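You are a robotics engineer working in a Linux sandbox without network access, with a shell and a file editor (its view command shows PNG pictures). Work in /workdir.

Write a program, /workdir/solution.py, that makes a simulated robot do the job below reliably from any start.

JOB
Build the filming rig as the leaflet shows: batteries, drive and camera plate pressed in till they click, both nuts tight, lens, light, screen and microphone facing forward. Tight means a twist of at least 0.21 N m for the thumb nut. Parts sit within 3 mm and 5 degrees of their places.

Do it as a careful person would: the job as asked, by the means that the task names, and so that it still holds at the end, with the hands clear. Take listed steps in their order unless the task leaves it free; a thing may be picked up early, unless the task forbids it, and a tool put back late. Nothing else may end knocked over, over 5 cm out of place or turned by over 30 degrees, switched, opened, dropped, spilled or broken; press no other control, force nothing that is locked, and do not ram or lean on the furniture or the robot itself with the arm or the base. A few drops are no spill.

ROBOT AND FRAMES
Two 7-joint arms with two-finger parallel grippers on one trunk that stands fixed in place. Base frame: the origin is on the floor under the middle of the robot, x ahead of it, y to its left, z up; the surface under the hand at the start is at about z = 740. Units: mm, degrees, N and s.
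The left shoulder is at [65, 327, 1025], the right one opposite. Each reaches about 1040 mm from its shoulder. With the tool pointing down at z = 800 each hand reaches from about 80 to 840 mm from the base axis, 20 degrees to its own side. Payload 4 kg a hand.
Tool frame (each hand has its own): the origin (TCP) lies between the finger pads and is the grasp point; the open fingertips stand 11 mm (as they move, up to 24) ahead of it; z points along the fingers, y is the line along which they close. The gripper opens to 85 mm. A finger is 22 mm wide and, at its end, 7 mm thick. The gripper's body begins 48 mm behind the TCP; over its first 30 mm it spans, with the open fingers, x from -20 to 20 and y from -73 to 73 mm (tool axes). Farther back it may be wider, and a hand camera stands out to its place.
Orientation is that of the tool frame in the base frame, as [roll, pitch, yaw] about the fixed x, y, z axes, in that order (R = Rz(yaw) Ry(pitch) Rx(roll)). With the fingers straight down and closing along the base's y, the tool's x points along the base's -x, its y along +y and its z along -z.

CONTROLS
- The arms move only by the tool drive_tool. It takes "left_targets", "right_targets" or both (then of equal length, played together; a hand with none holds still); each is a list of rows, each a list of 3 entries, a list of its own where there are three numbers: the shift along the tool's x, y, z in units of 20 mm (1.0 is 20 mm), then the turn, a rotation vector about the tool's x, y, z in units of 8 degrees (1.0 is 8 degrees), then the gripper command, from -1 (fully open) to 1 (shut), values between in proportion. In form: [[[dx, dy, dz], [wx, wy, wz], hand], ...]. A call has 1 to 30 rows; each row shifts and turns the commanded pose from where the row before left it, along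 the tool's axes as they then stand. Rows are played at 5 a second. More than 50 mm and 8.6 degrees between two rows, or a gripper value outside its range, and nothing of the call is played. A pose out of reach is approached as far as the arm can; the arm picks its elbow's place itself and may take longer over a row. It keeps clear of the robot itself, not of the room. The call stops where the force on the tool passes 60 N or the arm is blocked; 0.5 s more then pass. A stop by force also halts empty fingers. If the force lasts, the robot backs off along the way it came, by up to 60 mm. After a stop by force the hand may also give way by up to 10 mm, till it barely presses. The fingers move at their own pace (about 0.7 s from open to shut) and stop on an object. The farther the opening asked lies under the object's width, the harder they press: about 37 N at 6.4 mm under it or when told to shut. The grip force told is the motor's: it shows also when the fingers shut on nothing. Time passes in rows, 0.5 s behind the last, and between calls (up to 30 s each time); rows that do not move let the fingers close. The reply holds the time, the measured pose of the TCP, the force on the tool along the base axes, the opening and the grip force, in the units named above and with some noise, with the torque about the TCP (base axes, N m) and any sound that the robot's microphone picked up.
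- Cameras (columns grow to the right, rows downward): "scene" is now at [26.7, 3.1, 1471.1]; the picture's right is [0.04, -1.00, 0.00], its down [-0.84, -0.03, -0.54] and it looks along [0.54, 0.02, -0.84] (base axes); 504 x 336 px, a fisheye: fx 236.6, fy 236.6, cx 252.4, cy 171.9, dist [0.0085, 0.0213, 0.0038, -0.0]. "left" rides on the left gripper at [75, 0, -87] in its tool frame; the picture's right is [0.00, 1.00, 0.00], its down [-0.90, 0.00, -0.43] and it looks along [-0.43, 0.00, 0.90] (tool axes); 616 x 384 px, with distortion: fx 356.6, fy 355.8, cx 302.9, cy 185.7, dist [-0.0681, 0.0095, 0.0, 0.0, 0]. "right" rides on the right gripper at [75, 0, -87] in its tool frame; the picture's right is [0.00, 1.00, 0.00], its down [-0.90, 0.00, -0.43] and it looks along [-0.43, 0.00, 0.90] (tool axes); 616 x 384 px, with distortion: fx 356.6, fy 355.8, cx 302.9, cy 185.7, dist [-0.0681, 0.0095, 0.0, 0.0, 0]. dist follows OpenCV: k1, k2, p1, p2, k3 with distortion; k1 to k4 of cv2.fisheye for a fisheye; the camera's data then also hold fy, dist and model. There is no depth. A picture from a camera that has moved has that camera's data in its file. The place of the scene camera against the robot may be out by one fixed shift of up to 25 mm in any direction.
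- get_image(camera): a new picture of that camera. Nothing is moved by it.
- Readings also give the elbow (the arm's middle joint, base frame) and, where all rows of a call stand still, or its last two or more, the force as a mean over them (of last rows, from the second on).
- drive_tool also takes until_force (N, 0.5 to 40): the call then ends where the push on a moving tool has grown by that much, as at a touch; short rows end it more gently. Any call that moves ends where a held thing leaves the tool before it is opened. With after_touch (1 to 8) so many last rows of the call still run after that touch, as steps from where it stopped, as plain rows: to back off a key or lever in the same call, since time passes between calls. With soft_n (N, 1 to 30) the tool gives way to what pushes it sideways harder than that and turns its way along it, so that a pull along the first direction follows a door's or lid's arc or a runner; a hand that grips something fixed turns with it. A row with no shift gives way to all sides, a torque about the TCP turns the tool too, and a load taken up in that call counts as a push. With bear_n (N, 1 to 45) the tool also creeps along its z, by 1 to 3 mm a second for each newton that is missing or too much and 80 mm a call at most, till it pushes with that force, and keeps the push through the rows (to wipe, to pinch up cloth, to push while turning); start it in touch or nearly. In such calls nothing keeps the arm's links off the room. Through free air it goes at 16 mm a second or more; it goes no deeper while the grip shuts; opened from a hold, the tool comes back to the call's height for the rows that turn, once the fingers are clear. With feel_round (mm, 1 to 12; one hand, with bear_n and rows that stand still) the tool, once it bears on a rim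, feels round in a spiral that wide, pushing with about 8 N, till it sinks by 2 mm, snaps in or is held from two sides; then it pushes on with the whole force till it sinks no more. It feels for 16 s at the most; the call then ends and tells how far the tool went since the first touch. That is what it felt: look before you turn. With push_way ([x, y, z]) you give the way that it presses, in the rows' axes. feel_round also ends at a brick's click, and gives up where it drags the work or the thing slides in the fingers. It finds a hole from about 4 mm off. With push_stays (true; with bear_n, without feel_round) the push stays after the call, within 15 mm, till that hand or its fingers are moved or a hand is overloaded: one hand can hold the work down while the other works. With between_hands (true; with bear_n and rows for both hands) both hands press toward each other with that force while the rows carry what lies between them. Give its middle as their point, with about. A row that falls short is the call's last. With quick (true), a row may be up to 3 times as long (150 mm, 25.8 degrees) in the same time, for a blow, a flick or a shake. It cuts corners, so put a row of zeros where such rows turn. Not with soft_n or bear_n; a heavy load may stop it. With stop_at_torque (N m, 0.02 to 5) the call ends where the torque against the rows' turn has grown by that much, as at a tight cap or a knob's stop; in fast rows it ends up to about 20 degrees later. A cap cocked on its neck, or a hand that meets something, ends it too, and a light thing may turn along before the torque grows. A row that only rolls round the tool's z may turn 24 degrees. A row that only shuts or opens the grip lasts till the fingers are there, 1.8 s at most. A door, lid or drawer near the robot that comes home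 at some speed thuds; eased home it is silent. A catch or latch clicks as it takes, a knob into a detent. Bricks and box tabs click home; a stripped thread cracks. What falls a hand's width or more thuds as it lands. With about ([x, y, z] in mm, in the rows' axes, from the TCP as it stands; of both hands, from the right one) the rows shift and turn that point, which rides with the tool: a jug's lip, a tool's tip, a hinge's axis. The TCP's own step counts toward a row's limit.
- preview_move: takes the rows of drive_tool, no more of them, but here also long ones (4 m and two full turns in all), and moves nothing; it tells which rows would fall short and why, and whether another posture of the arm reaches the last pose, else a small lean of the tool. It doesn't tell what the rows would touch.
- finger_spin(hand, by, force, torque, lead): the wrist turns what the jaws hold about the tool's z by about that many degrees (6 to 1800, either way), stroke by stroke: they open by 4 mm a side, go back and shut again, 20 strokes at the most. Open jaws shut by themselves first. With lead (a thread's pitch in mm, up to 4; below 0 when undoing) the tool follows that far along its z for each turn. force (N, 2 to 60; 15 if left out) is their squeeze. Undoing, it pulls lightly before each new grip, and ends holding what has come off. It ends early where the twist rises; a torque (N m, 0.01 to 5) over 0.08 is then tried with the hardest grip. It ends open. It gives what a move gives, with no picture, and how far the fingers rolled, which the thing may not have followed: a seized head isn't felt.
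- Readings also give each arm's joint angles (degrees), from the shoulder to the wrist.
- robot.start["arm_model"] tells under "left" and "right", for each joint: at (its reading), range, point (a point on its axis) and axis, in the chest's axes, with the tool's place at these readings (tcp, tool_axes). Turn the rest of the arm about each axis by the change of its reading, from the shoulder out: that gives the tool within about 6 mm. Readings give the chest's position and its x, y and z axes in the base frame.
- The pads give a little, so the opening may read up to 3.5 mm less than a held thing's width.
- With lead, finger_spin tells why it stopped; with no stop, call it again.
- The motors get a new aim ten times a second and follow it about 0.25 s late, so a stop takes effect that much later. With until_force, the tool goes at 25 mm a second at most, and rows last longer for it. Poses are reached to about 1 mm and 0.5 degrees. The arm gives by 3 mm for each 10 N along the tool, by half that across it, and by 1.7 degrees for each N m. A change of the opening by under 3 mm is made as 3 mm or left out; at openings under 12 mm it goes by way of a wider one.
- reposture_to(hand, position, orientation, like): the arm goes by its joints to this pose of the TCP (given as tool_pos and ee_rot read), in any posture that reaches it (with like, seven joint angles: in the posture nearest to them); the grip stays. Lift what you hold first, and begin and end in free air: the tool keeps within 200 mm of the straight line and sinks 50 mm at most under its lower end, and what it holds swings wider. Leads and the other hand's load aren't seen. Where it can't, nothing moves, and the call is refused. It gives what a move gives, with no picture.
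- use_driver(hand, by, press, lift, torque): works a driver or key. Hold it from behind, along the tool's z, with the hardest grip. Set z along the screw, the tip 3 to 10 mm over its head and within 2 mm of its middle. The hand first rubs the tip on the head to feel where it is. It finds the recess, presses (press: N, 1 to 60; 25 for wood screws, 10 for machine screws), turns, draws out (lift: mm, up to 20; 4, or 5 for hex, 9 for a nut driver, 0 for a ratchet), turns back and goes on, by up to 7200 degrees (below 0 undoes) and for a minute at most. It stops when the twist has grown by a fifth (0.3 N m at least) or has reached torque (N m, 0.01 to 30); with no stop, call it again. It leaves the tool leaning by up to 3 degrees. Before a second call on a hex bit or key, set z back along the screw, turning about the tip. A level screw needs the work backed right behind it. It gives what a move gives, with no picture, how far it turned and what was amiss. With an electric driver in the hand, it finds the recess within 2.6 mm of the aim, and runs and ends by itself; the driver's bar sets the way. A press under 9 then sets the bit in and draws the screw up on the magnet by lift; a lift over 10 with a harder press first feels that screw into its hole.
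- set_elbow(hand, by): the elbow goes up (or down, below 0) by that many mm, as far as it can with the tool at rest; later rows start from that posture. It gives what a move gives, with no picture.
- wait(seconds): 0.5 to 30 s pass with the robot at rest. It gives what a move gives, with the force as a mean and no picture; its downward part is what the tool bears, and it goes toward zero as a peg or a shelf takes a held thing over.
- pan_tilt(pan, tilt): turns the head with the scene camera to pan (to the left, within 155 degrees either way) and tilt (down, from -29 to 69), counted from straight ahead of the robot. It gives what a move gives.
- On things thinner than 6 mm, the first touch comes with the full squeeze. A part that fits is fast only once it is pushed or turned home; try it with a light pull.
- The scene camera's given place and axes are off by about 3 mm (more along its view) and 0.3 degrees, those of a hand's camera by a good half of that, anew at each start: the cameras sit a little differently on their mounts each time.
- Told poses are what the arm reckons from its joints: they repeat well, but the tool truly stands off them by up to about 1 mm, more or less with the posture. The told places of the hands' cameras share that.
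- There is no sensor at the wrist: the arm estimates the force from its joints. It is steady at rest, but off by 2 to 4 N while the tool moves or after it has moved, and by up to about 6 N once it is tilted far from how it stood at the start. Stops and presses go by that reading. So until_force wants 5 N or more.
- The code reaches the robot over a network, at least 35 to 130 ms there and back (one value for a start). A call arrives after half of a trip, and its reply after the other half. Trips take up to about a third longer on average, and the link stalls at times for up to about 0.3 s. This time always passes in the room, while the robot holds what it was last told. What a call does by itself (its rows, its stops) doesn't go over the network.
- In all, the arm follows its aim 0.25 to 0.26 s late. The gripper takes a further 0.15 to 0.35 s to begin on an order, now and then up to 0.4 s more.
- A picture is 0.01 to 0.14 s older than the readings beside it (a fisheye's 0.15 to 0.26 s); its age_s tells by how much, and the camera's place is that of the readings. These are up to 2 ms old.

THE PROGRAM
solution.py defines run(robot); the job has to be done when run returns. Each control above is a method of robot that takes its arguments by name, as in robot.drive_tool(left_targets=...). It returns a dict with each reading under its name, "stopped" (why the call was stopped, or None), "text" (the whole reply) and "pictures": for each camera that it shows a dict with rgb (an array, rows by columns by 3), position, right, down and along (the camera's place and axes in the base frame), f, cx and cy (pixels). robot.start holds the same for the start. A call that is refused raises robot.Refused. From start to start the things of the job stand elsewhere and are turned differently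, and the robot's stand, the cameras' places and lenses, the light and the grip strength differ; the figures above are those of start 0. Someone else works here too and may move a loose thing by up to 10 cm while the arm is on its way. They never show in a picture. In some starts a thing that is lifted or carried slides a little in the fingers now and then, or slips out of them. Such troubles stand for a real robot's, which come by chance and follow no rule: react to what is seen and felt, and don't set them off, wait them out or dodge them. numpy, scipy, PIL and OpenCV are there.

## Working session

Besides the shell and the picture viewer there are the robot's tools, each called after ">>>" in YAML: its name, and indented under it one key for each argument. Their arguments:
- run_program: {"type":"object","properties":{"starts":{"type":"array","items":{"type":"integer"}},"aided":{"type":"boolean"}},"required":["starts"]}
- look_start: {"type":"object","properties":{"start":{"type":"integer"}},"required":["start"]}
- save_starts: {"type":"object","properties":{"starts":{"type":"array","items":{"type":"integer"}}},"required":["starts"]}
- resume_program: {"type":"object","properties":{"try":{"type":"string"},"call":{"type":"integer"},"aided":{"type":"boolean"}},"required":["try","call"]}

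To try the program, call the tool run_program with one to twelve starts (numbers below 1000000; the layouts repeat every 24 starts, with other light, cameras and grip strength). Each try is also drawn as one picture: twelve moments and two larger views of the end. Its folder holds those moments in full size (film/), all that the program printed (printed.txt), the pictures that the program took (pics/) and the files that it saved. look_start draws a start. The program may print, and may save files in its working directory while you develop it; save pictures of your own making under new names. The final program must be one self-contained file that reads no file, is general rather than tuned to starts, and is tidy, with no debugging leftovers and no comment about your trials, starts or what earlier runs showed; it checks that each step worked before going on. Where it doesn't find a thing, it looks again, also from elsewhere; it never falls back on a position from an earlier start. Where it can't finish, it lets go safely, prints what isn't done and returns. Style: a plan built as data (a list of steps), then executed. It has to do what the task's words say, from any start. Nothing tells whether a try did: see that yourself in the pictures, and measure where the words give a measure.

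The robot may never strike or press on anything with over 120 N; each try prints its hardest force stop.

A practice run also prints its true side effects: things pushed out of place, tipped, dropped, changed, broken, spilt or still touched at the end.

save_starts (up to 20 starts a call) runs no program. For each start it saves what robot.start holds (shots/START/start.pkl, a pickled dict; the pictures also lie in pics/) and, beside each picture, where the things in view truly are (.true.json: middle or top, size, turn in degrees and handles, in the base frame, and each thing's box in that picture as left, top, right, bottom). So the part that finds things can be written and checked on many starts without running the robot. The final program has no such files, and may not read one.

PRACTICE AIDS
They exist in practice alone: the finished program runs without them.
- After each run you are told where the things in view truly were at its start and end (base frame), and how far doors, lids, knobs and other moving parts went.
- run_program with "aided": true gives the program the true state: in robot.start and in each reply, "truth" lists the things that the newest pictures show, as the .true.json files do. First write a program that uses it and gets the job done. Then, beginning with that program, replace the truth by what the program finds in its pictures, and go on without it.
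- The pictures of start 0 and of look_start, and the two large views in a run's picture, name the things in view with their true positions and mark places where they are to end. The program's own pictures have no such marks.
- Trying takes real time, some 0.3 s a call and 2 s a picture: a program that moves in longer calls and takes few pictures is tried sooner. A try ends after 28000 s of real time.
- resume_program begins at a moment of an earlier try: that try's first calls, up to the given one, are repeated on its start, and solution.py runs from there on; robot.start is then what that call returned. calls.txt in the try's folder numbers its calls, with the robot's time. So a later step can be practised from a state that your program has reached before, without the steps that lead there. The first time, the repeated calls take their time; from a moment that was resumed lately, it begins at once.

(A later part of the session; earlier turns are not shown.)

>>> run_program:
  starts: [49,57,70,51,59,61]
  aided: true

```text
start 49: the program crashed; ended at 382 s after 165 calls; force stops 0; side effects: none; picture: runs/012_start49/film.png
truly, at the start (base frame, mm): rig base middle [493.0, -96.0, 814.0], turned -90.0 degrees; wooden grip middle [681.0, 38.0, 798.0], turned -113.0 degrees; wooden grip middle [656.0, -327.0, 798.0], turned 31.0 degrees; video camera middle [466.0, 369.0, 781.0], turned -146.0 degrees; top bar middle [353.0, -356.0, 756.0], turned -91.0 degrees; video light middle [602.0, -352.0, 784.0], turned 82.0 degrees; warm filter middle [594.0, 294.0, 779.0], turned 0.0 degrees; sound receiver middle [695.0, -77.0, 776.0], turned 160.0 degrees; microphone cradle middle [462.0, -341.0, 770.0], turned -54.0 degrees; microphone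 middle [542.0, -450.0, 761.0], turned -84.0 degrees; rig battery middle [593.0, 218.0, 761.0], turned 175.0 degrees; thumb nut middle [365.0, 96.0, 755.0], turned -16.0 degrees; rig battery middle [651.0, 139.0, 761.0], turned 94.0 degrees; thumb nut middle [453.0, -526.0, 755.0], turned 6.0 degrees; video drive middle [642.0, -186.0, 778.0], turned 0.0 degrees; camera plate middle [367.0, -4.0, 758.0], turned 116.0 degrees
truly, at the end (base frame, mm): rig base middle [490.0, -95.0, 814.0], turned -89.0 degrees; wooden grip middle [681.0, 38.0, 798.0], turned -113.0 degrees; wooden grip middle [656.0, -327.0, 798.0], turned 31.0 degrees; video camera middle [466.0, 370.0, 781.0], turned -146.0 degrees; top bar middle [353.0, -356.0, 756.0], turned -91.0 degrees; video light middle [602.0, -353.0, 784.0], turned 82.0 degrees; warm filter middle [594.0, 294.0, 779.0], turned 0.0 degrees; sound receiver middle [695.0, -77.0, 776.0], turned 160.0 degrees; microphone cradle middle [462.0, -341.0, 770.0], turned -54.0 degrees; microphone middle [542.0, -450.0, 761.0], turned -84.0 degrees; rig battery middle [548.0, 261.0, 761.0], turned 174.0 degrees; thumb nut middle [365.0, 96.0, 755.0], turned -16.0 degrees; rig battery middle [459.0, 165.0, 761.0], turned 45.0 degrees; thumb nut middle [453.0, -526.0, 755.0], turned 6.0 degrees; video drive middle [642.0, -187.0, 778.0], turned 0.0 degrees; camera plate middle [367.0, -4.0, 758.0], turned 116.0 degrees
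press in the left battery: the fingers did not close on the battery
Traceback (most recent call last):
  File "solution.py", line 1872, in run
    try: real_run(SPY)
         ~~~~~~~~^^^^^
  File "solution.py", line 1798, in run
    builder.carry_out(remaining[0])
    ~~~~~~~~~~~~~~~~~^^^^^^^^^^^^^^
  File "solution.py", line 1866, in w
    SPY.b=s;SPY.tag=step.title;log('STEP',step.title);_co(s,step)
                                                      ~~~^^^^^^^^
  File "solution.py", line 1539, in carry_out
    part = part or self.bring(step, STOPOVER_COST * (1 + 3 * stopovers))
                   ~~~~~~~~~~^^^^^^^^^^^^^^^^^^^^^^^^^^^^^^^^^^^^^^^^^^^
  File "solution.py", line 1575, in bring
    if not part or stopover is None and self.insert(step, part):
                                        ~~~~~~~~~~~^^^^^^^^^^^^
  File "solution.py", line 1600, in insert
    if self.lower(step, goal(0), early):
       ~~~~~~~~~~^^^^^^^^^^^^^^^^^^^^^^
  File "solution.py", line 1840, in w
    t=time.process_time();r=o(*a,**k);after(r,time.process_time()-t,*a,**k);return r
                                      ~~~~~^^^^^^^^^^^^^^^^^^^^^^^^^^^^^^^^
TypeError: <lambda>() takes 5 positional arguments but 6 were given

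start 57: the program crashed; ended at 272 s after 112 calls; force stops 0; side effects: none; picture: runs/012_start57/film.png
truly, at the start (base frame, mm): rig base middle [541.0, -98.0, 814.0], turned 78.0 degrees; wooden grip middle [783.0, 118.0, 798.0], turned -72.0 degrees; wooden grip middle [791.0, -306.0, 798.0], turned 16.0 degrees; video camera middle [531.0, 336.0, 784.0], turned 53.0 degrees; top bar middle [571.0, -455.0, 766.0], turned 10.0 degrees; video light middle [694.0, -300.0, 784.0], turned -114.0 degrees; warm filter middle [685.0, 300.0, 779.0], turned 0.0 degrees; sound receiver middle [732.0, -59.0, 776.0], turned -19.0 degrees; microphone cradle middle [563.0, -344.0, 770.0], turned 93.0 degrees; microphone middle [595.0, -390.0, 766.0], turned -90.0 degrees; rig battery middle [729.0, 132.0, 761.0], turned 95.0 degrees; thumb nut middle [445.0, 164.0, 752.0], turned -56.0 degrees; rig battery middle [642.0, 244.0, 761.0], turned -64.0 degrees; thumb nut middle [465.0, -332.0, 755.0], turned -108.0 degrees; video drive middle [735.0, -180.0, 778.0], turned 0.0 degrees; camera plate middle [608.0, 122.0, 758.0], turned -84.0 degrees
truly, at the end (base frame, mm): rig base middle [540.0, -99.0, 814.0], turned 78.0 degrees; wooden grip middle [783.0, 118.0, 798.0], turned -72.0 degrees; wooden grip middle [791.0, -306.0, 798.0], turned 16.0 degrees; video camera middle [531.0, 336.0, 784.0], turned 53.0 degrees; top bar middle [571.0, -455.0, 766.0], turned 10.0 degrees; video light middle [695.0, -300.0, 784.0], turned -114.0 degrees; warm filter middle [685.0, 300.0, 779.0], turned 0.0 degrees; sound receiver middle [732.0, -59.0, 776.0], turned -18.0 degrees; microphone cradle middle [563.0, -344.0, 770.0], turned 93.0 degrees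; microphone middle [596.0, -390.0, 766.0], turned -90.0 degrees; rig battery middle [729.0, 132.0, 761.0], turned 95.0 degrees; thumb nut middle [445.0, 164.0, 752.0], turned -56.0 degrees; rig battery middle [527.0, 125.0, 761.0], turned 45.0 degrees; thumb nut middle [465.0, -332.0, 755.0], turned -107.0 degrees; video drive middle [735.0, -180.0, 778.0], turned 0.0 degrees; camera plate middle [608.0, 122.0, 758.0], turned -84.0 degrees
Traceback (most recent call last):
  File "solution.py", line 1872, in run
    try: real_run(SPY)
         ~~~~~~~~^^^^^
  File "solution.py", line 1798, in run
    builder.carry_out(remaining[0])
    ~~~~~~~~~~~~~~~~~^^^^^^^^^^^^^^
  File "solution.py", line 1866, in w
    SPY.b=s;SPY.tag=step.title;log('STEP',step.title);_co(s,step)
                                                      ~~~^^^^^^^^
  File "solution.py", line 1539, in carry_out
    part = part or self.bring(step, STOPOVER_COST * (1 + 3 * stopovers))
                   ~~~~~~~~~~^^^^^^^^^^^^^^^^^^^^^^^^^^^^^^^^^^^^^^^^^^^
  File "solution.py", line 1575, in bring
    if not part or stopover is None and self.insert(step, part):
                                        ~~~~~~~~~~~^^^^^^^^^^^^
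  File "solution.py", line 1600, in insert
    if self.lower(step, goal(0), early):
       ~~~~~~~~~~^^^^^^^^^^^^^^^^^^^^^^
  File "solution.py", line 1840, in w
    t=time.process_time();r=o(*a,**k);after(r,time.process_time()-t,*a,**k);return r
                                      ~~~~~^^^^^^^^^^^^^^^^^^^^^^^^^^^^^^^^
TypeError: <lambda>() takes 5 positional arguments but 6 were given

start 70: the program crashed; ended at 337 s after 160 calls; force stops 0; side effects: none; picture: runs/012_start70/film.png
truly, at the start (base frame, mm): rig base middle [485.0, 10.0, 814.0], turned -90.0 degrees; wooden grip middle [666.0, 355.0, 798.0], turned 127.0 degrees; wooden grip middle [579.0, -290.0, 798.0], turned -20.0 degrees; video camera middle [424.0, 435.0, 784.0], turned 138.0 degrees; top bar middle [525.0, -375.0, 766.0], turned 0.0 degrees; video light middle [667.0, -240.0, 784.0], turned 173.0 degrees; warm filter middle [585.0, 400.0, 779.0], turned 0.0 degrees; sound receiver middle [588.0, 290.0, 776.0], turned -179.0 degrees; microphone cradle middle [550.0, -451.0, 757.0], turned 174.0 degrees; microphone middle [484.0, -226.0, 761.0], turned 138.0 degrees; rig battery middle [635.0, 167.0, 761.0], turned -27.0 degrees; thumb nut middle [346.0, -21.0, 752.0], turned 5.0 degrees; rig battery middle [605.0, 48.0, 761.0], turned 44.0 degrees; thumb nut middle [389.0, -167.0, 755.0], turned 30.0 degrees; video drive middle [635.0, -80.0, 778.0], turned 0.0 degrees; camera plate middle [460.0, 307.0, 758.0], turned 58.0 degrees
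truly, at the end (base frame, mm): rig base middle [485.0, 10.0, 814.0], turned -90.0 degrees; wooden grip middle [666.0, 355.0, 798.0], turned 127.0 degrees; wooden grip middle [579.0, -290.0, 798.0], turned -20.0 degrees; video camera middle [424.0, 435.0, 784.0], turned 138.0 degrees; top bar middle [525.0, -375.0, 766.0], turned 0.0 degrees; video light middle [667.0, -240.0, 784.0], turned 173.0 degrees; warm filter middle [585.0, 400.0, 779.0], turned 0.0 degrees; sound receiver middle [588.0, 290.0, 776.0], turned -179.0 degrees; microphone cradle middle [550.0, -452.0, 757.0], turned 174.0 degrees; microphone middle [484.0, -226.0, 761.0], turned 138.0 degrees; rig battery middle [635.0, 167.0, 761.0], turned -27.0 degrees; thumb nut middle [345.0, -21.0, 752.0], turned 5.0 degrees; rig battery middle [620.0, -2.0, 761.0], turned -90.0 degrees; thumb nut middle [389.0, -167.0, 755.0], turned 30.0 degrees; video drive middle [635.0, -80.0, 778.0], turned 0.0 degrees; camera plate middle [460.0, 307.0, 758.0], turned 58.0 degrees
press in the left battery: stopped in row 4 (left hand): the held thing left the tool; the commanded pose is now the measured one
Traceback (most recent call last):
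  File "solution.py", line 1872, in run
    try: real_run(SPY)
         ~~~~~~~~^^^^^
  File "solution.py", line 1798, in run
    builder.carry_out(remaining[0])
    ~~~~~~~~~~~~~~~~~^^^^^^^^^^^^^^
  File "solution.py", line 1866, in w
    SPY.b=s;SPY.tag=step.title;log('STEP',step.title);_co(s,step)
                                                      ~~~^^^^^^^^
  File "solution.py", line 1539, in carry_out
    part = part or self.bring(step, STOPOVER_COST * (1 + 3 * stopovers))
                   ~~~~~~~~~~^^^^^^^^^^^^^^^^^^^^^^^^^^^^^^^^^^^^^^^^^^^
  File "solution.py", line 1575, in bring
    if not part or stopover is None and self.insert(step, part):
                                        ~~~~~~~~~~~^^^^^^^^^^^^
  File "solution.py", line 1600, in insert
    if self.lower(step, goal(0), early):
       ~~~~~~~~~~^^^^^^^^^^^^^^^^^^^^^^
  File "solution.py", line 1840, in w
    t=time.process_time();r=o(*a,**k);after(r,time.process_time()-t,*a,**k);return r
                                      ~~~~~^^^^^^^^^^^^^^^^^^^^^^^^^^^^^^^^
TypeError: <lambda>() takes 5 positional arguments but 6 were given

start 51: the program crashed; ended at 235 s after 103 calls; force stops 0; side effects: none; picture: runs/012_start51/film.png
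truly, at the start (base frame, mm): rig base middle [585.0, -140.0, 814.0], turned -90.0 degrees; wooden grip middle [699.0, 176.0, 798.0], turned -144.0 degrees; wooden grip middle [736.0, -404.0, 798.0], turned -147.0 degrees; video camera middle [575.0, 174.0, 784.0], turned 171.0 degrees; top bar middle [625.0, -525.0, 766.0], turned 0.0 degrees; video light middle [790.0, -420.0, 784.0], turned -85.0 degrees; warm filter middle [685.0, 250.0, 779.0], turned 0.0 degrees; sound receiver middle [722.0, -1.0, 776.0], turned 45.0 degrees; microphone cradle middle [481.0, -449.0, 770.0], turned 142.0 degrees; microphone middle [596.0, -440.0, 766.0], turned -90.0 degrees; rig battery middle [781.0, -148.0, 761.0], turned -151.0 degrees; thumb nut middle [518.0, 279.0, 755.0], turned -150.0 degrees; rig battery middle [778.0, -276.0, 761.0], turned -161.0 degrees; thumb nut middle [466.0, -359.0, 755.0], turned 41.0 degrees; video drive middle [735.0, -230.0, 778.0], turned 0.0 degrees; camera plate middle [473.0, 63.0, 758.0], turned 98.0 degrees
truly, at the end (base frame, mm): rig base middle [585.0, -140.0, 814.0], turned -90.0 degrees; wooden grip middle [699.0, 176.0, 798.0], turned -144.0 degrees; wooden grip middle [736.0, -404.0, 798.0], turned -147.0 degrees; video camera middle [575.0, 174.0, 784.0], turned 171.0 degrees; top bar middle [625.0, -525.0, 766.0], turned 0.0 degrees; video light middle [790.0, -420.0, 784.0], turned -85.0 degrees; warm filter middle [685.0, 250.0, 779.0], turned 0.0 degrees; sound receiver middle [722.0, -1.0, 776.0], turned 45.0 degrees; microphone cradle middle [481.0, -449.0, 770.0], turned 142.0 degrees; microphone middle [596.0, -440.0, 766.0], turned -90.0 degrees; rig battery middle [555.0, 74.0, 761.0], turned -45.0 degrees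; thumb nut middle [518.0, 279.0, 755.0], turned -150.0 degrees; rig battery middle [778.0, -276.0, 761.0], turned -161.0 degrees; thumb nut middle [466.0, -359.0, 755.0], turned 41.0 degrees; video drive middle [735.0, -230.0, 778.0], turned 0.0 degrees; camera plate middle [473.0, 63.0, 758.0], turned 98.0 degrees
Traceback (most recent call last):
  File "solution.py", line 1872, in run
    try: real_run(SPY)
         ~~~~~~~~^^^^^
  File "solution.py", line 1798, in run
    builder.carry_out(remaining[0])
    ~~~~~~~~~~~~~~~~~^^^^^^^^^^^^^^
  File "solution.py", line 1866, in w
    SPY.b=s;SPY.tag=step.title;log('STEP',step.title);_co(s,step)
                                                      ~~~^^^^^^^^
  File "solution.py", line 1539, in carry_out
    part = part or self.bring(step, STOPOVER_COST * (1 + 3 * stopovers))
                   ~~~~~~~~~~^^^^^^^^^^^^^^^^^^^^^^^^^^^^^^^^^^^^^^^^^^^
  File "solution.py", line 1575, in bring
    if not part or stopover is None and self.insert(step, part):
                                        ~~~~~~~~~~~^^^^^^^^^^^^
  File "solution.py", line 1600, in insert
    if self.lower(step, goal(0), early):
       ~~~~~~~~~~^^^^^^^^^^^^^^^^^^^^^^
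  File "solution.py", line 1840, in w
    t=time.process_time();r=o(*a,**k);after(r,time.process_time()-t,*a,**k);return r
                                      ~~~~~^^^^^^^^^^^^^^^^^^^^^^^^^^^^^^^^
TypeError: <lambda>() takes 5 positional arguments but 6 were given

start 59: the program crashed; ended at 241 s after 105 calls; force stops 0; side effects: none; picture: runs/012_start59/film.png
truly, at the start (base frame, mm): rig base middle [502.0, -158.0, 814.0], turned 87.0 degrees; wooden grip middle [590.0, 145.0, 798.0], turned 71.0 degrees; wooden grip middle [677.0, -512.0, 798.0], turned -26.0 degrees; video camera middle [452.0, 228.0, 784.0], turned -94.0 degrees; top bar middle [448.0, -558.0, 765.0], turned -139.0 degrees; video light middle [647.0, -382.0, 784.0], turned -138.0 degrees; warm filter middle [588.0, 245.0, 779.0], turned -1.0 degrees; sound receiver middle [541.0, 199.0, 776.0], turned 15.0 degrees; microphone cradle middle [358.0, -280.0, 770.0], turned -151.0 degrees; microphone middle [487.0, -410.0, 761.0], turned 106.0 degrees; rig battery middle [675.0, 39.0, 761.0], turned -105.0 degrees; thumb nut middle [366.0, 30.0, 755.0], turned -127.0 degrees; rig battery middle [653.0, -38.0, 761.0], turned -50.0 degrees; thumb nut middle [358.0, -134.0, 755.0], turned 89.0 degrees; video drive middle [631.0, -235.0, 778.0], turned -1.0 degrees; camera plate middle [489.0, 104.0, 758.0], turned 137.0 degrees
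truly, at the end (base frame, mm): rig base middle [502.0, -158.0, 814.0], turned 87.0 degrees; wooden grip middle [590.0, 145.0, 798.0], turned 71.0 degrees; wooden grip middle [677.0, -512.0, 798.0], turned -26.0 degrees; video camera middle [452.0, 228.0, 784.0], turned -94.0 degrees; top bar middle [448.0, -558.0, 765.0], turned -139.0 degrees; video light middle [647.0, -382.0, 784.0], turned -138.0 degrees; warm filter middle [588.0, 245.0, 779.0], turned -1.0 degrees; sound receiver middle [541.0, 199.0, 776.0], turned 15.0 degrees; microphone cradle middle [358.0, -280.0, 770.0], turned -151.0 degrees; microphone middle [487.0, -410.0, 761.0], turned 106.0 degrees; rig battery middle [675.0, 39.0, 761.0], turned -105.0 degrees; thumb nut middle [366.0, 30.0, 755.0], turned -127.0 degrees; rig battery middle [404.0, 124.0, 761.0], turned 90.0 degrees; thumb nut middle [358.0, -134.0, 755.0], turned 89.0 degrees; video drive middle [631.0, -235.0, 778.0], turned -1.0 degrees; camera plate middle [489.0, 104.0, 758.0], turned 137.0 degrees
Traceback (most recent call last):
  File "solution.py", line 1872, in run
    try: real_run(SPY)
         ~~~~~~~~^^^^^
  File "solution.py", line 1798, in run
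    builder.carry_out(remaining[0])
    ~~~~~~~~~~~~~~~~~^^^^^^^^^^^^^^
  File "solution.py", line 1866, in w
    SPY.b=s;SPY.tag=step.title;log('STEP',step.title);_co(s,step)
                                                      ~~~^^^^^^^^
  File "solution.py", line 1539, in carry_out
    part = part or self.bring(step, STOPOVER_COST * (1 + 3 * stopovers))
                   ~~~~~~~~~~^^^^^^^^^^^^^^^^^^^^^^^^^^^^^^^^^^^^^^^^^^^
  File "solution.py", line 1575, in bring
    if not part or stopover is None and self.insert(step, part):
                                        ~~~~~~~~~~~^^^^^^^^^^^^
  File "solution.py", line 1600, in insert
    if self.lower(step, goal(0), early):
       ~~~~~~~~~~^^^^^^^^^^^^^^^^^^^^^^
  File "solution.py", line 1840, in w
    t=time.process_time();r=o(*a,**k);after(r,time.process_time()-t,*a,**k);return r
                                      ~~~~~^^^^^^^^^^^^^^^^^^^^^^^^^^^^^^^^
TypeError: <lambda>() takes 5 positional arguments but 6 were given

start 61: the program crashed; ended at 256 s after 100 calls; force stops 0; side effects: none; picture: runs/012_start61/film.png
truly, at the start (base frame, mm): rig base middle [487.0, 18.0, 814.0], turned -90.0 degrees; wooden grip middle [621.0, 211.0, 798.0], turned 143.0 degrees; wooden grip middle [494.0, -500.0, 790.0], turned -149.0 degrees; video camera middle [392.0, 339.0, 784.0], turned -9.0 degrees; top bar middle [525.0, -368.0, 766.0], turned 0.0 degrees; video light middle [632.0, -208.0, 784.0], turned 28.0 degrees; warm filter middle [589.0, 407.0, 779.0], turned 0.0 degrees; sound receiver middle [683.0, 176.0, 776.0], turned 105.0 degrees; microphone cradle middle [358.0, 61.0, 770.0], turned -131.0 degrees; microphone middle [365.0, -228.0, 761.0], turned 22.0 degrees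; rig battery middle [650.0, 308.0, 761.0], turned 77.0 degrees; thumb nut middle [497.0, 315.0, 755.0], turned 25.0 degrees; rig battery middle [600.0, 25.0, 761.0], turned -96.0 degrees; thumb nut middle [614.0, -141.0, 755.0], turned 172.0 degrees; video drive middle [637.0, -73.0, 778.0], turned 0.0 degrees; camera plate middle [367.0, 238.0, 758.0], turned -118.0 degrees
truly, at the end (base frame, mm): rig base middle [487.0, 18.0, 814.0], turned -90.0 degrees; wooden grip middle [621.0, 211.0, 798.0], turned 143.0 degrees; wooden grip middle [494.0, -500.0, 790.0], turned -149.0 degrees; video camera middle [392.0, 339.0, 784.0], turned -9.0 degrees; top bar middle [525.0, -368.0, 766.0], turned 0.0 degrees; video light middle [632.0, -208.0, 784.0], turned 28.0 degrees; warm filter middle [589.0, 407.0, 779.0], turned 0.0 degrees; sound receiver middle [683.0, 176.0, 776.0], turned 105.0 degrees; microphone cradle middle [358.0, 61.0, 770.0], turned -131.0 degrees; microphone middle [365.0, -228.0, 761.0], turned 22.0 degrees; rig battery middle [456.0, 208.0, 761.0], turned 45.0 degrees; thumb nut middle [497.0, 315.0, 755.0], turned 25.0 degrees; rig battery middle [600.0, 25.0, 761.0], turned -96.0 degrees; thumb nut middle [614.0, -141.0, 755.0], turned 172.0 degrees; video drive middle [637.0, -73.0, 778.0], turned 0.0 degrees; camera plate middle [367.0, 238.0, 758.0], turned -118.0 degrees
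Traceback (most recent call last):
  File "solution.py", line 1872, in run
    try: real_run(SPY)
         ~~~~~~~~^^^^^
  File "solution.py", line 1798, in run
    builder.carry_out(remaining[0])
    ~~~~~~~~~~~~~~~~~^^^^^^^^^^^^^^
  File "solution.py", line 1866, in w
    SPY.b=s;SPY.tag=step.title;log('STEP',step.title);_co(s,step)
                                                      ~~~^^^^^^^^
  File "solution.py", line 1539, in carry_out
    part = part or self.bring(step, STOPOVER_COST * (1 + 3 * stopovers))
                   ~~~~~~~~~~^^^^^^^^^^^^^^^^^^^^^^^^^^^^^^^^^^^^^^^^^^^
  File "solution.py", line 1575, in bring
    if not part or stopover is None and self.insert(step, part):
                                        ~~~~~~~~~~~^^^^^^^^^^^^
  File "solution.py", line 1600, in insert
    if self.lower(step, goal(0), early):
       ~~~~~~~~~~^^^^^^^^^^^^^^^^^^^^^^
  File "solution.py", line 1840, in w
    t=time.process_time();r=o(*a,**k);after(r,time.process_time()-t,*a,**k);return r
                                      ~~~~~^^^^^^^^^^^^^^^^^^^^^^^^^^^^^^^^
TypeError: <lambda>() takes 5 positional arguments but 6 were given
```

```bash
cd /workdir && ls . dev src && wc -l src/* && cat dev/spy.py && cat dev/torque_test.py && cat dev/S.sh
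```

```text
.:
dev
pics
runs
shots
solution.py
src
start0

dev:
S.py
S.sh
build.py
col.py
dims.py
dry.py
ed.py
force_measure.py
lib0.py
m.png
m2.png
mont.py
only_survey.py
sl.py
spy.py
t.py
tab.py
tf.py
tfind.py
torque_test.py
util.py
x1.py

src:
a_geometry.py
b_shapes.py
c_parts.py
d_sight.py
e_find.py
f_motion.py
g_plan.py
h_handle.py
i_build.py
  101 src/a_geometry.py
  181 src/b_shapes.py
  223 src/c_parts.py
  246 src/d_sight.py
  211 src/e_find.py
  173 src/f_motion.py
  143 src/g_plan.py
  197 src/h_handle.py
  328 src/i_build.py
 1803 total
import pickle,time,os,sys,traceback,builtins
np.set_printoptions(precision=1,suppress=True,linewidth=200)
KN={'rig base':BASE,'rig battery':BATTERY,'video drive':DRIVE,'camera plate':PLATE,'video camera':CAMERA,'wooden grip':GRIP,'top bar':BAR,'thumb nut':NUT,'video light':LIGHT,'sound receiver':RECEIVER,'microphone cradle':CRADLE,'warm filter':FILTER,'microphone':MICROPHONE}
SPY=None
def log(*a):
    with open('log.txt','a') as f: builtins.print(f"{SPY.n} {SPY.last['clock']:.0f}s",*a,file=f)
def print(*a): builtins.print(*a);log('PRINT',*a)
def stack(): return '>'.join(f.name for f in traceback.extract_stack()[:-2] if f.name not in('<module>','run','f','w','command','play','<genexpr>','line','move','main','carry_out','bring','fetch','highest','real_run') and 'solution' in f.filename)
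class Spy:
    def __init__(s,r): s.r=r;s.start=r.start;s.Refused=r.Refused;s.shots=[];s.last=r.start;s.tag='';s.n=0;s.T=[]
    def __getattr__(s,n):
        def f(**k):
            t=time.time();s.n+=1
            try: d=getattr(s.r,n)(**k)
            except s.Refused: log('   REFUSED',stack(),{a:np.round(b).tolist() if isinstance(b,list) and len(b)<8 and 'targets' not in a else str(b)[:20] for a,b in k.items()});raise
            if n=='get_image':
                p=dict(d['pictures'][k['camera']]);p.update(truth=d.get('truth'),cam=k['camera'],tag=s.tag,where=stack(),n=s.n,read={k:v for k,v in s.last.items() if k not in('pictures','text','truth','arm_model')},
                  parts=[(q.kind.name,q.pose,q.in_rig,q.grasp and (q.grasp.tool,q.grasp.width)) for q in s.b.bench.parts],mount=s.b.arms[k['camera']].mount,board=(s.b.bench.board,s.b.bench.half))
                with open('shots.pk','ab') as g: pickle.dump(p,g)
                s.shots.append(0);s.T0=s.T;s.T=d.get('truth') or [];log('   shot',len(s.shots)-1,stack())
            else:
                s.last=d;h=k.get('hand') or ('left' if 'left_targets' in k else 'right')
                with open('text.txt','a') as g: builtins.print(s.n,d['clock'],stack(),h[0],n[:6],*[f'{a}={len(b) if "targets" in a else b}' for a,b in k.items() if a not in('hand','position','orientation','like','push_way')],np.array(d[h+'_tool_pos']),np.array(d[h+'_ee_rot']),'F',np.array(d[h+'_contact_force']),'w',d[h+'_grip_width'],*(['Tz',d[h+'_torque'][2]] if 'screw' in stack() else []),np.int32(d[h+'_joint angles']),(d['stopped'] or '')[:110],*re.findall('heard.*|fingers rolled.*|.*felt.*|.*first touch.*',d['text']),f'{time.time()-t:.0f}',file=g)
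            return d
        return f
def terr(K,P):
    T=[t for t in SPY.T if KN.get(t['name']) is K]
    if P is None or not T: return ''
    m=apply(P,K.shape.middle);t=min(T,key=lambda t:norm(m-t['centre']));dy=wrap(heading(P[:3,0])-t['yaw']) if K is not MICROPHONE else wrap(heading(P[:3,1])-90-t['yaw'])
    if K.reversible: dy=wrap(2*dy)/2
    return f"err {m-t['centre']} yaw {0 if K.round_about is Z else dy:.1f} tilt {K.tilt(P):.1f}/{t['tilt']}"
def wrapm(c,n,after):
    o=getattr(c,n)
    def w(*a,**k):
        t=time.process_time();r=o(*a,**k);after(r,time.process_time()-t,*a,**k);return r
    setattr(c,n,w)
def lean(T): return None if T is None else round(angle_between(T[:3,2],-Z))
wrapm(Bench,'refine',lambda r,t,b,v,p,q: 'seek' in stack() or log('   judge',p.kind.name,round(r[0],2),apply(r[1],p.kind.shape.middle),round(p.kind.tilt(r[1])),terr(p.kind,r[1])))
wrapm(Bench,'seek',lambda r,t,b,v,p,q: log('   seek',p.kind.name,round(r[0],2),r[1] is not None and (apply(r[1],p.kind.shape.middle),round(p.kind.tilt(r[1]))),terr(p.kind,r[1]),f'{t:.0f}s'))
wrapm(Bench,'fit_rig',lambda r,t,b,*a: log('   rig',round(r[0],2),apply(r[1],b.base.pose[:3,3]),round(heading((r[1]@b.base.pose)[:,0]),2),terr(BASE,r[1]@b.base.pose)))
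wrapm(Bench,'find_board',lambda r,t,b,v: log('   board',b.board[:3,3],turn_of(b.board)[2].round(1),b.half))
wrapm(Planner,'transfer',lambda r,t,p,s0,g: 'stopover' in stack() or log('   plan',p.kind.name,len(g.poses),round(r.cost,1),r.hand,r.grasp and (r.grasp.width,r.grasp.cost,lean(r.grasp.tool),lean(r.pick.tool),round(r.pick.cost),r.pick.opening),f'{t:.1f}s'))
wrapm(Handler,'calibrate_camera',lambda r,t,s,h,v: log('   mount',h,s.arm.mount[:3,3],turn_of(s.arm.mount).round(2).tolist()))
wrapm(Builder,'lower',lambda r,t,s,st,g: log('   lower',r,s.arm.pose[:3,3]-g[:3,3]))
wrapm(Builder,'press_top',lambda r,t,s,*a: log('   press_top',round(r,1),s.arm.clicked))
SC=[]
_scored=scored
def scored(*a,**k):
    r=_scored(*a,**k);SC.append(r);del SC[:-40]
    if sys._getframe(1).f_code.co_name in('screw_down','follow_rig') or stack().endswith('inspect'):
        K=[K for K in KIT if K.shape is a[1]][0];log('   fit',stack(),K.name,round(r[0],2),(inverse(a[2])@r[1])[:3,3],turn_of(inverse(a[2])@r[1]),terr(K,r[1]))
    return r
_ls=Handler.load_is_steady
def w(s,v):
    p=s.arm.load;g=p.grasp;b=copy.copy(v);b.blockers=v.blockers[:1];F=lambda: round(fit([b],[(g.appearance,p.pose)],(),(.01,)*6,(0.5,),v.tool)[1],2)
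    f=F();r=_ls(s,v);d=inverse(v.tool)@p.pose@g.tool
    log('   held' if r else '   SLID',p.kind.name,f,F(),apply(d,Z*10)-Z*10,turn_of(d),terr(p.kind,p.pose));return r
Handler.load_is_steady=w
_co=Builder.carry_out
def w(s,step):
    SPY.b=s;SPY.tag=step.title;log('STEP',step.title);_co(s,step)
Builder.carry_out=w
real_run=run
def run(robot):
    global SPY
    SPY=Spy(robot);t=time.time()
    try: real_run(SPY)
    except Exception: log(traceback.format_exc());raise
    d=robot.get_image(camera='scene');pickle.dump(d.get('truth'),open('end.pkl','wb'))
    log('END',round(time.time()-t),'cpu',round(time.process_time()))
_spin=Arm.spin
def w(s,d,t,l):
    r=_spin(s,d,t,l);s.nt=getattr(s,'nt',0)+r[1] if r[1] else 0
    if s.nt==2 and not hasattr(SPY,'tt') and int(SPY.start['left_tool_pos'][0])%2==0:
        SPY.tt=1;s.set_opening(0);base=s.aim=s.pose
        for a in (1,2,3,4,6,8,0):
            s.line(base@turn(a*Z));s.play([s.row()]*3);log('TWIST',a,turn_of(inverse(base)@s.pose)[2].round(1),s.reading('torque')[2])
        for q in (0.45,0.6,0.8,1.1,1.6):
            log('TORQUE',q,_spin(s,180,q,l),s.reply['stopped'],re.findall('heard.*',s.reply['text']))
    return r
Arm.spin=w
S() { sed 's/  */ /g; s/\[ /[/g; s/drive_ //; s/\(left\|right\)_targets=/n/; s/array//' | cut -c1-${1:-200}; }
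export OMP_NUM_THREADS=1
T() { awk -v a=$2 -v b=$3 '$1>=a && $1<=b' /workdir/runs/$1/text.txt | sed 's/stopped in row \([0-9]*\) ([a-z]* hand): the force on the tool changed.*/TOUCH\1/; s/; the commanded pose.*//' | S ${4:-170}; }
L() { grep -v ' shot ' /workdir/runs/$1/log.txt | awk -v a=$2 -v b=$3 '$1>=a && $1<=b' | S ${4:-140}; }
```

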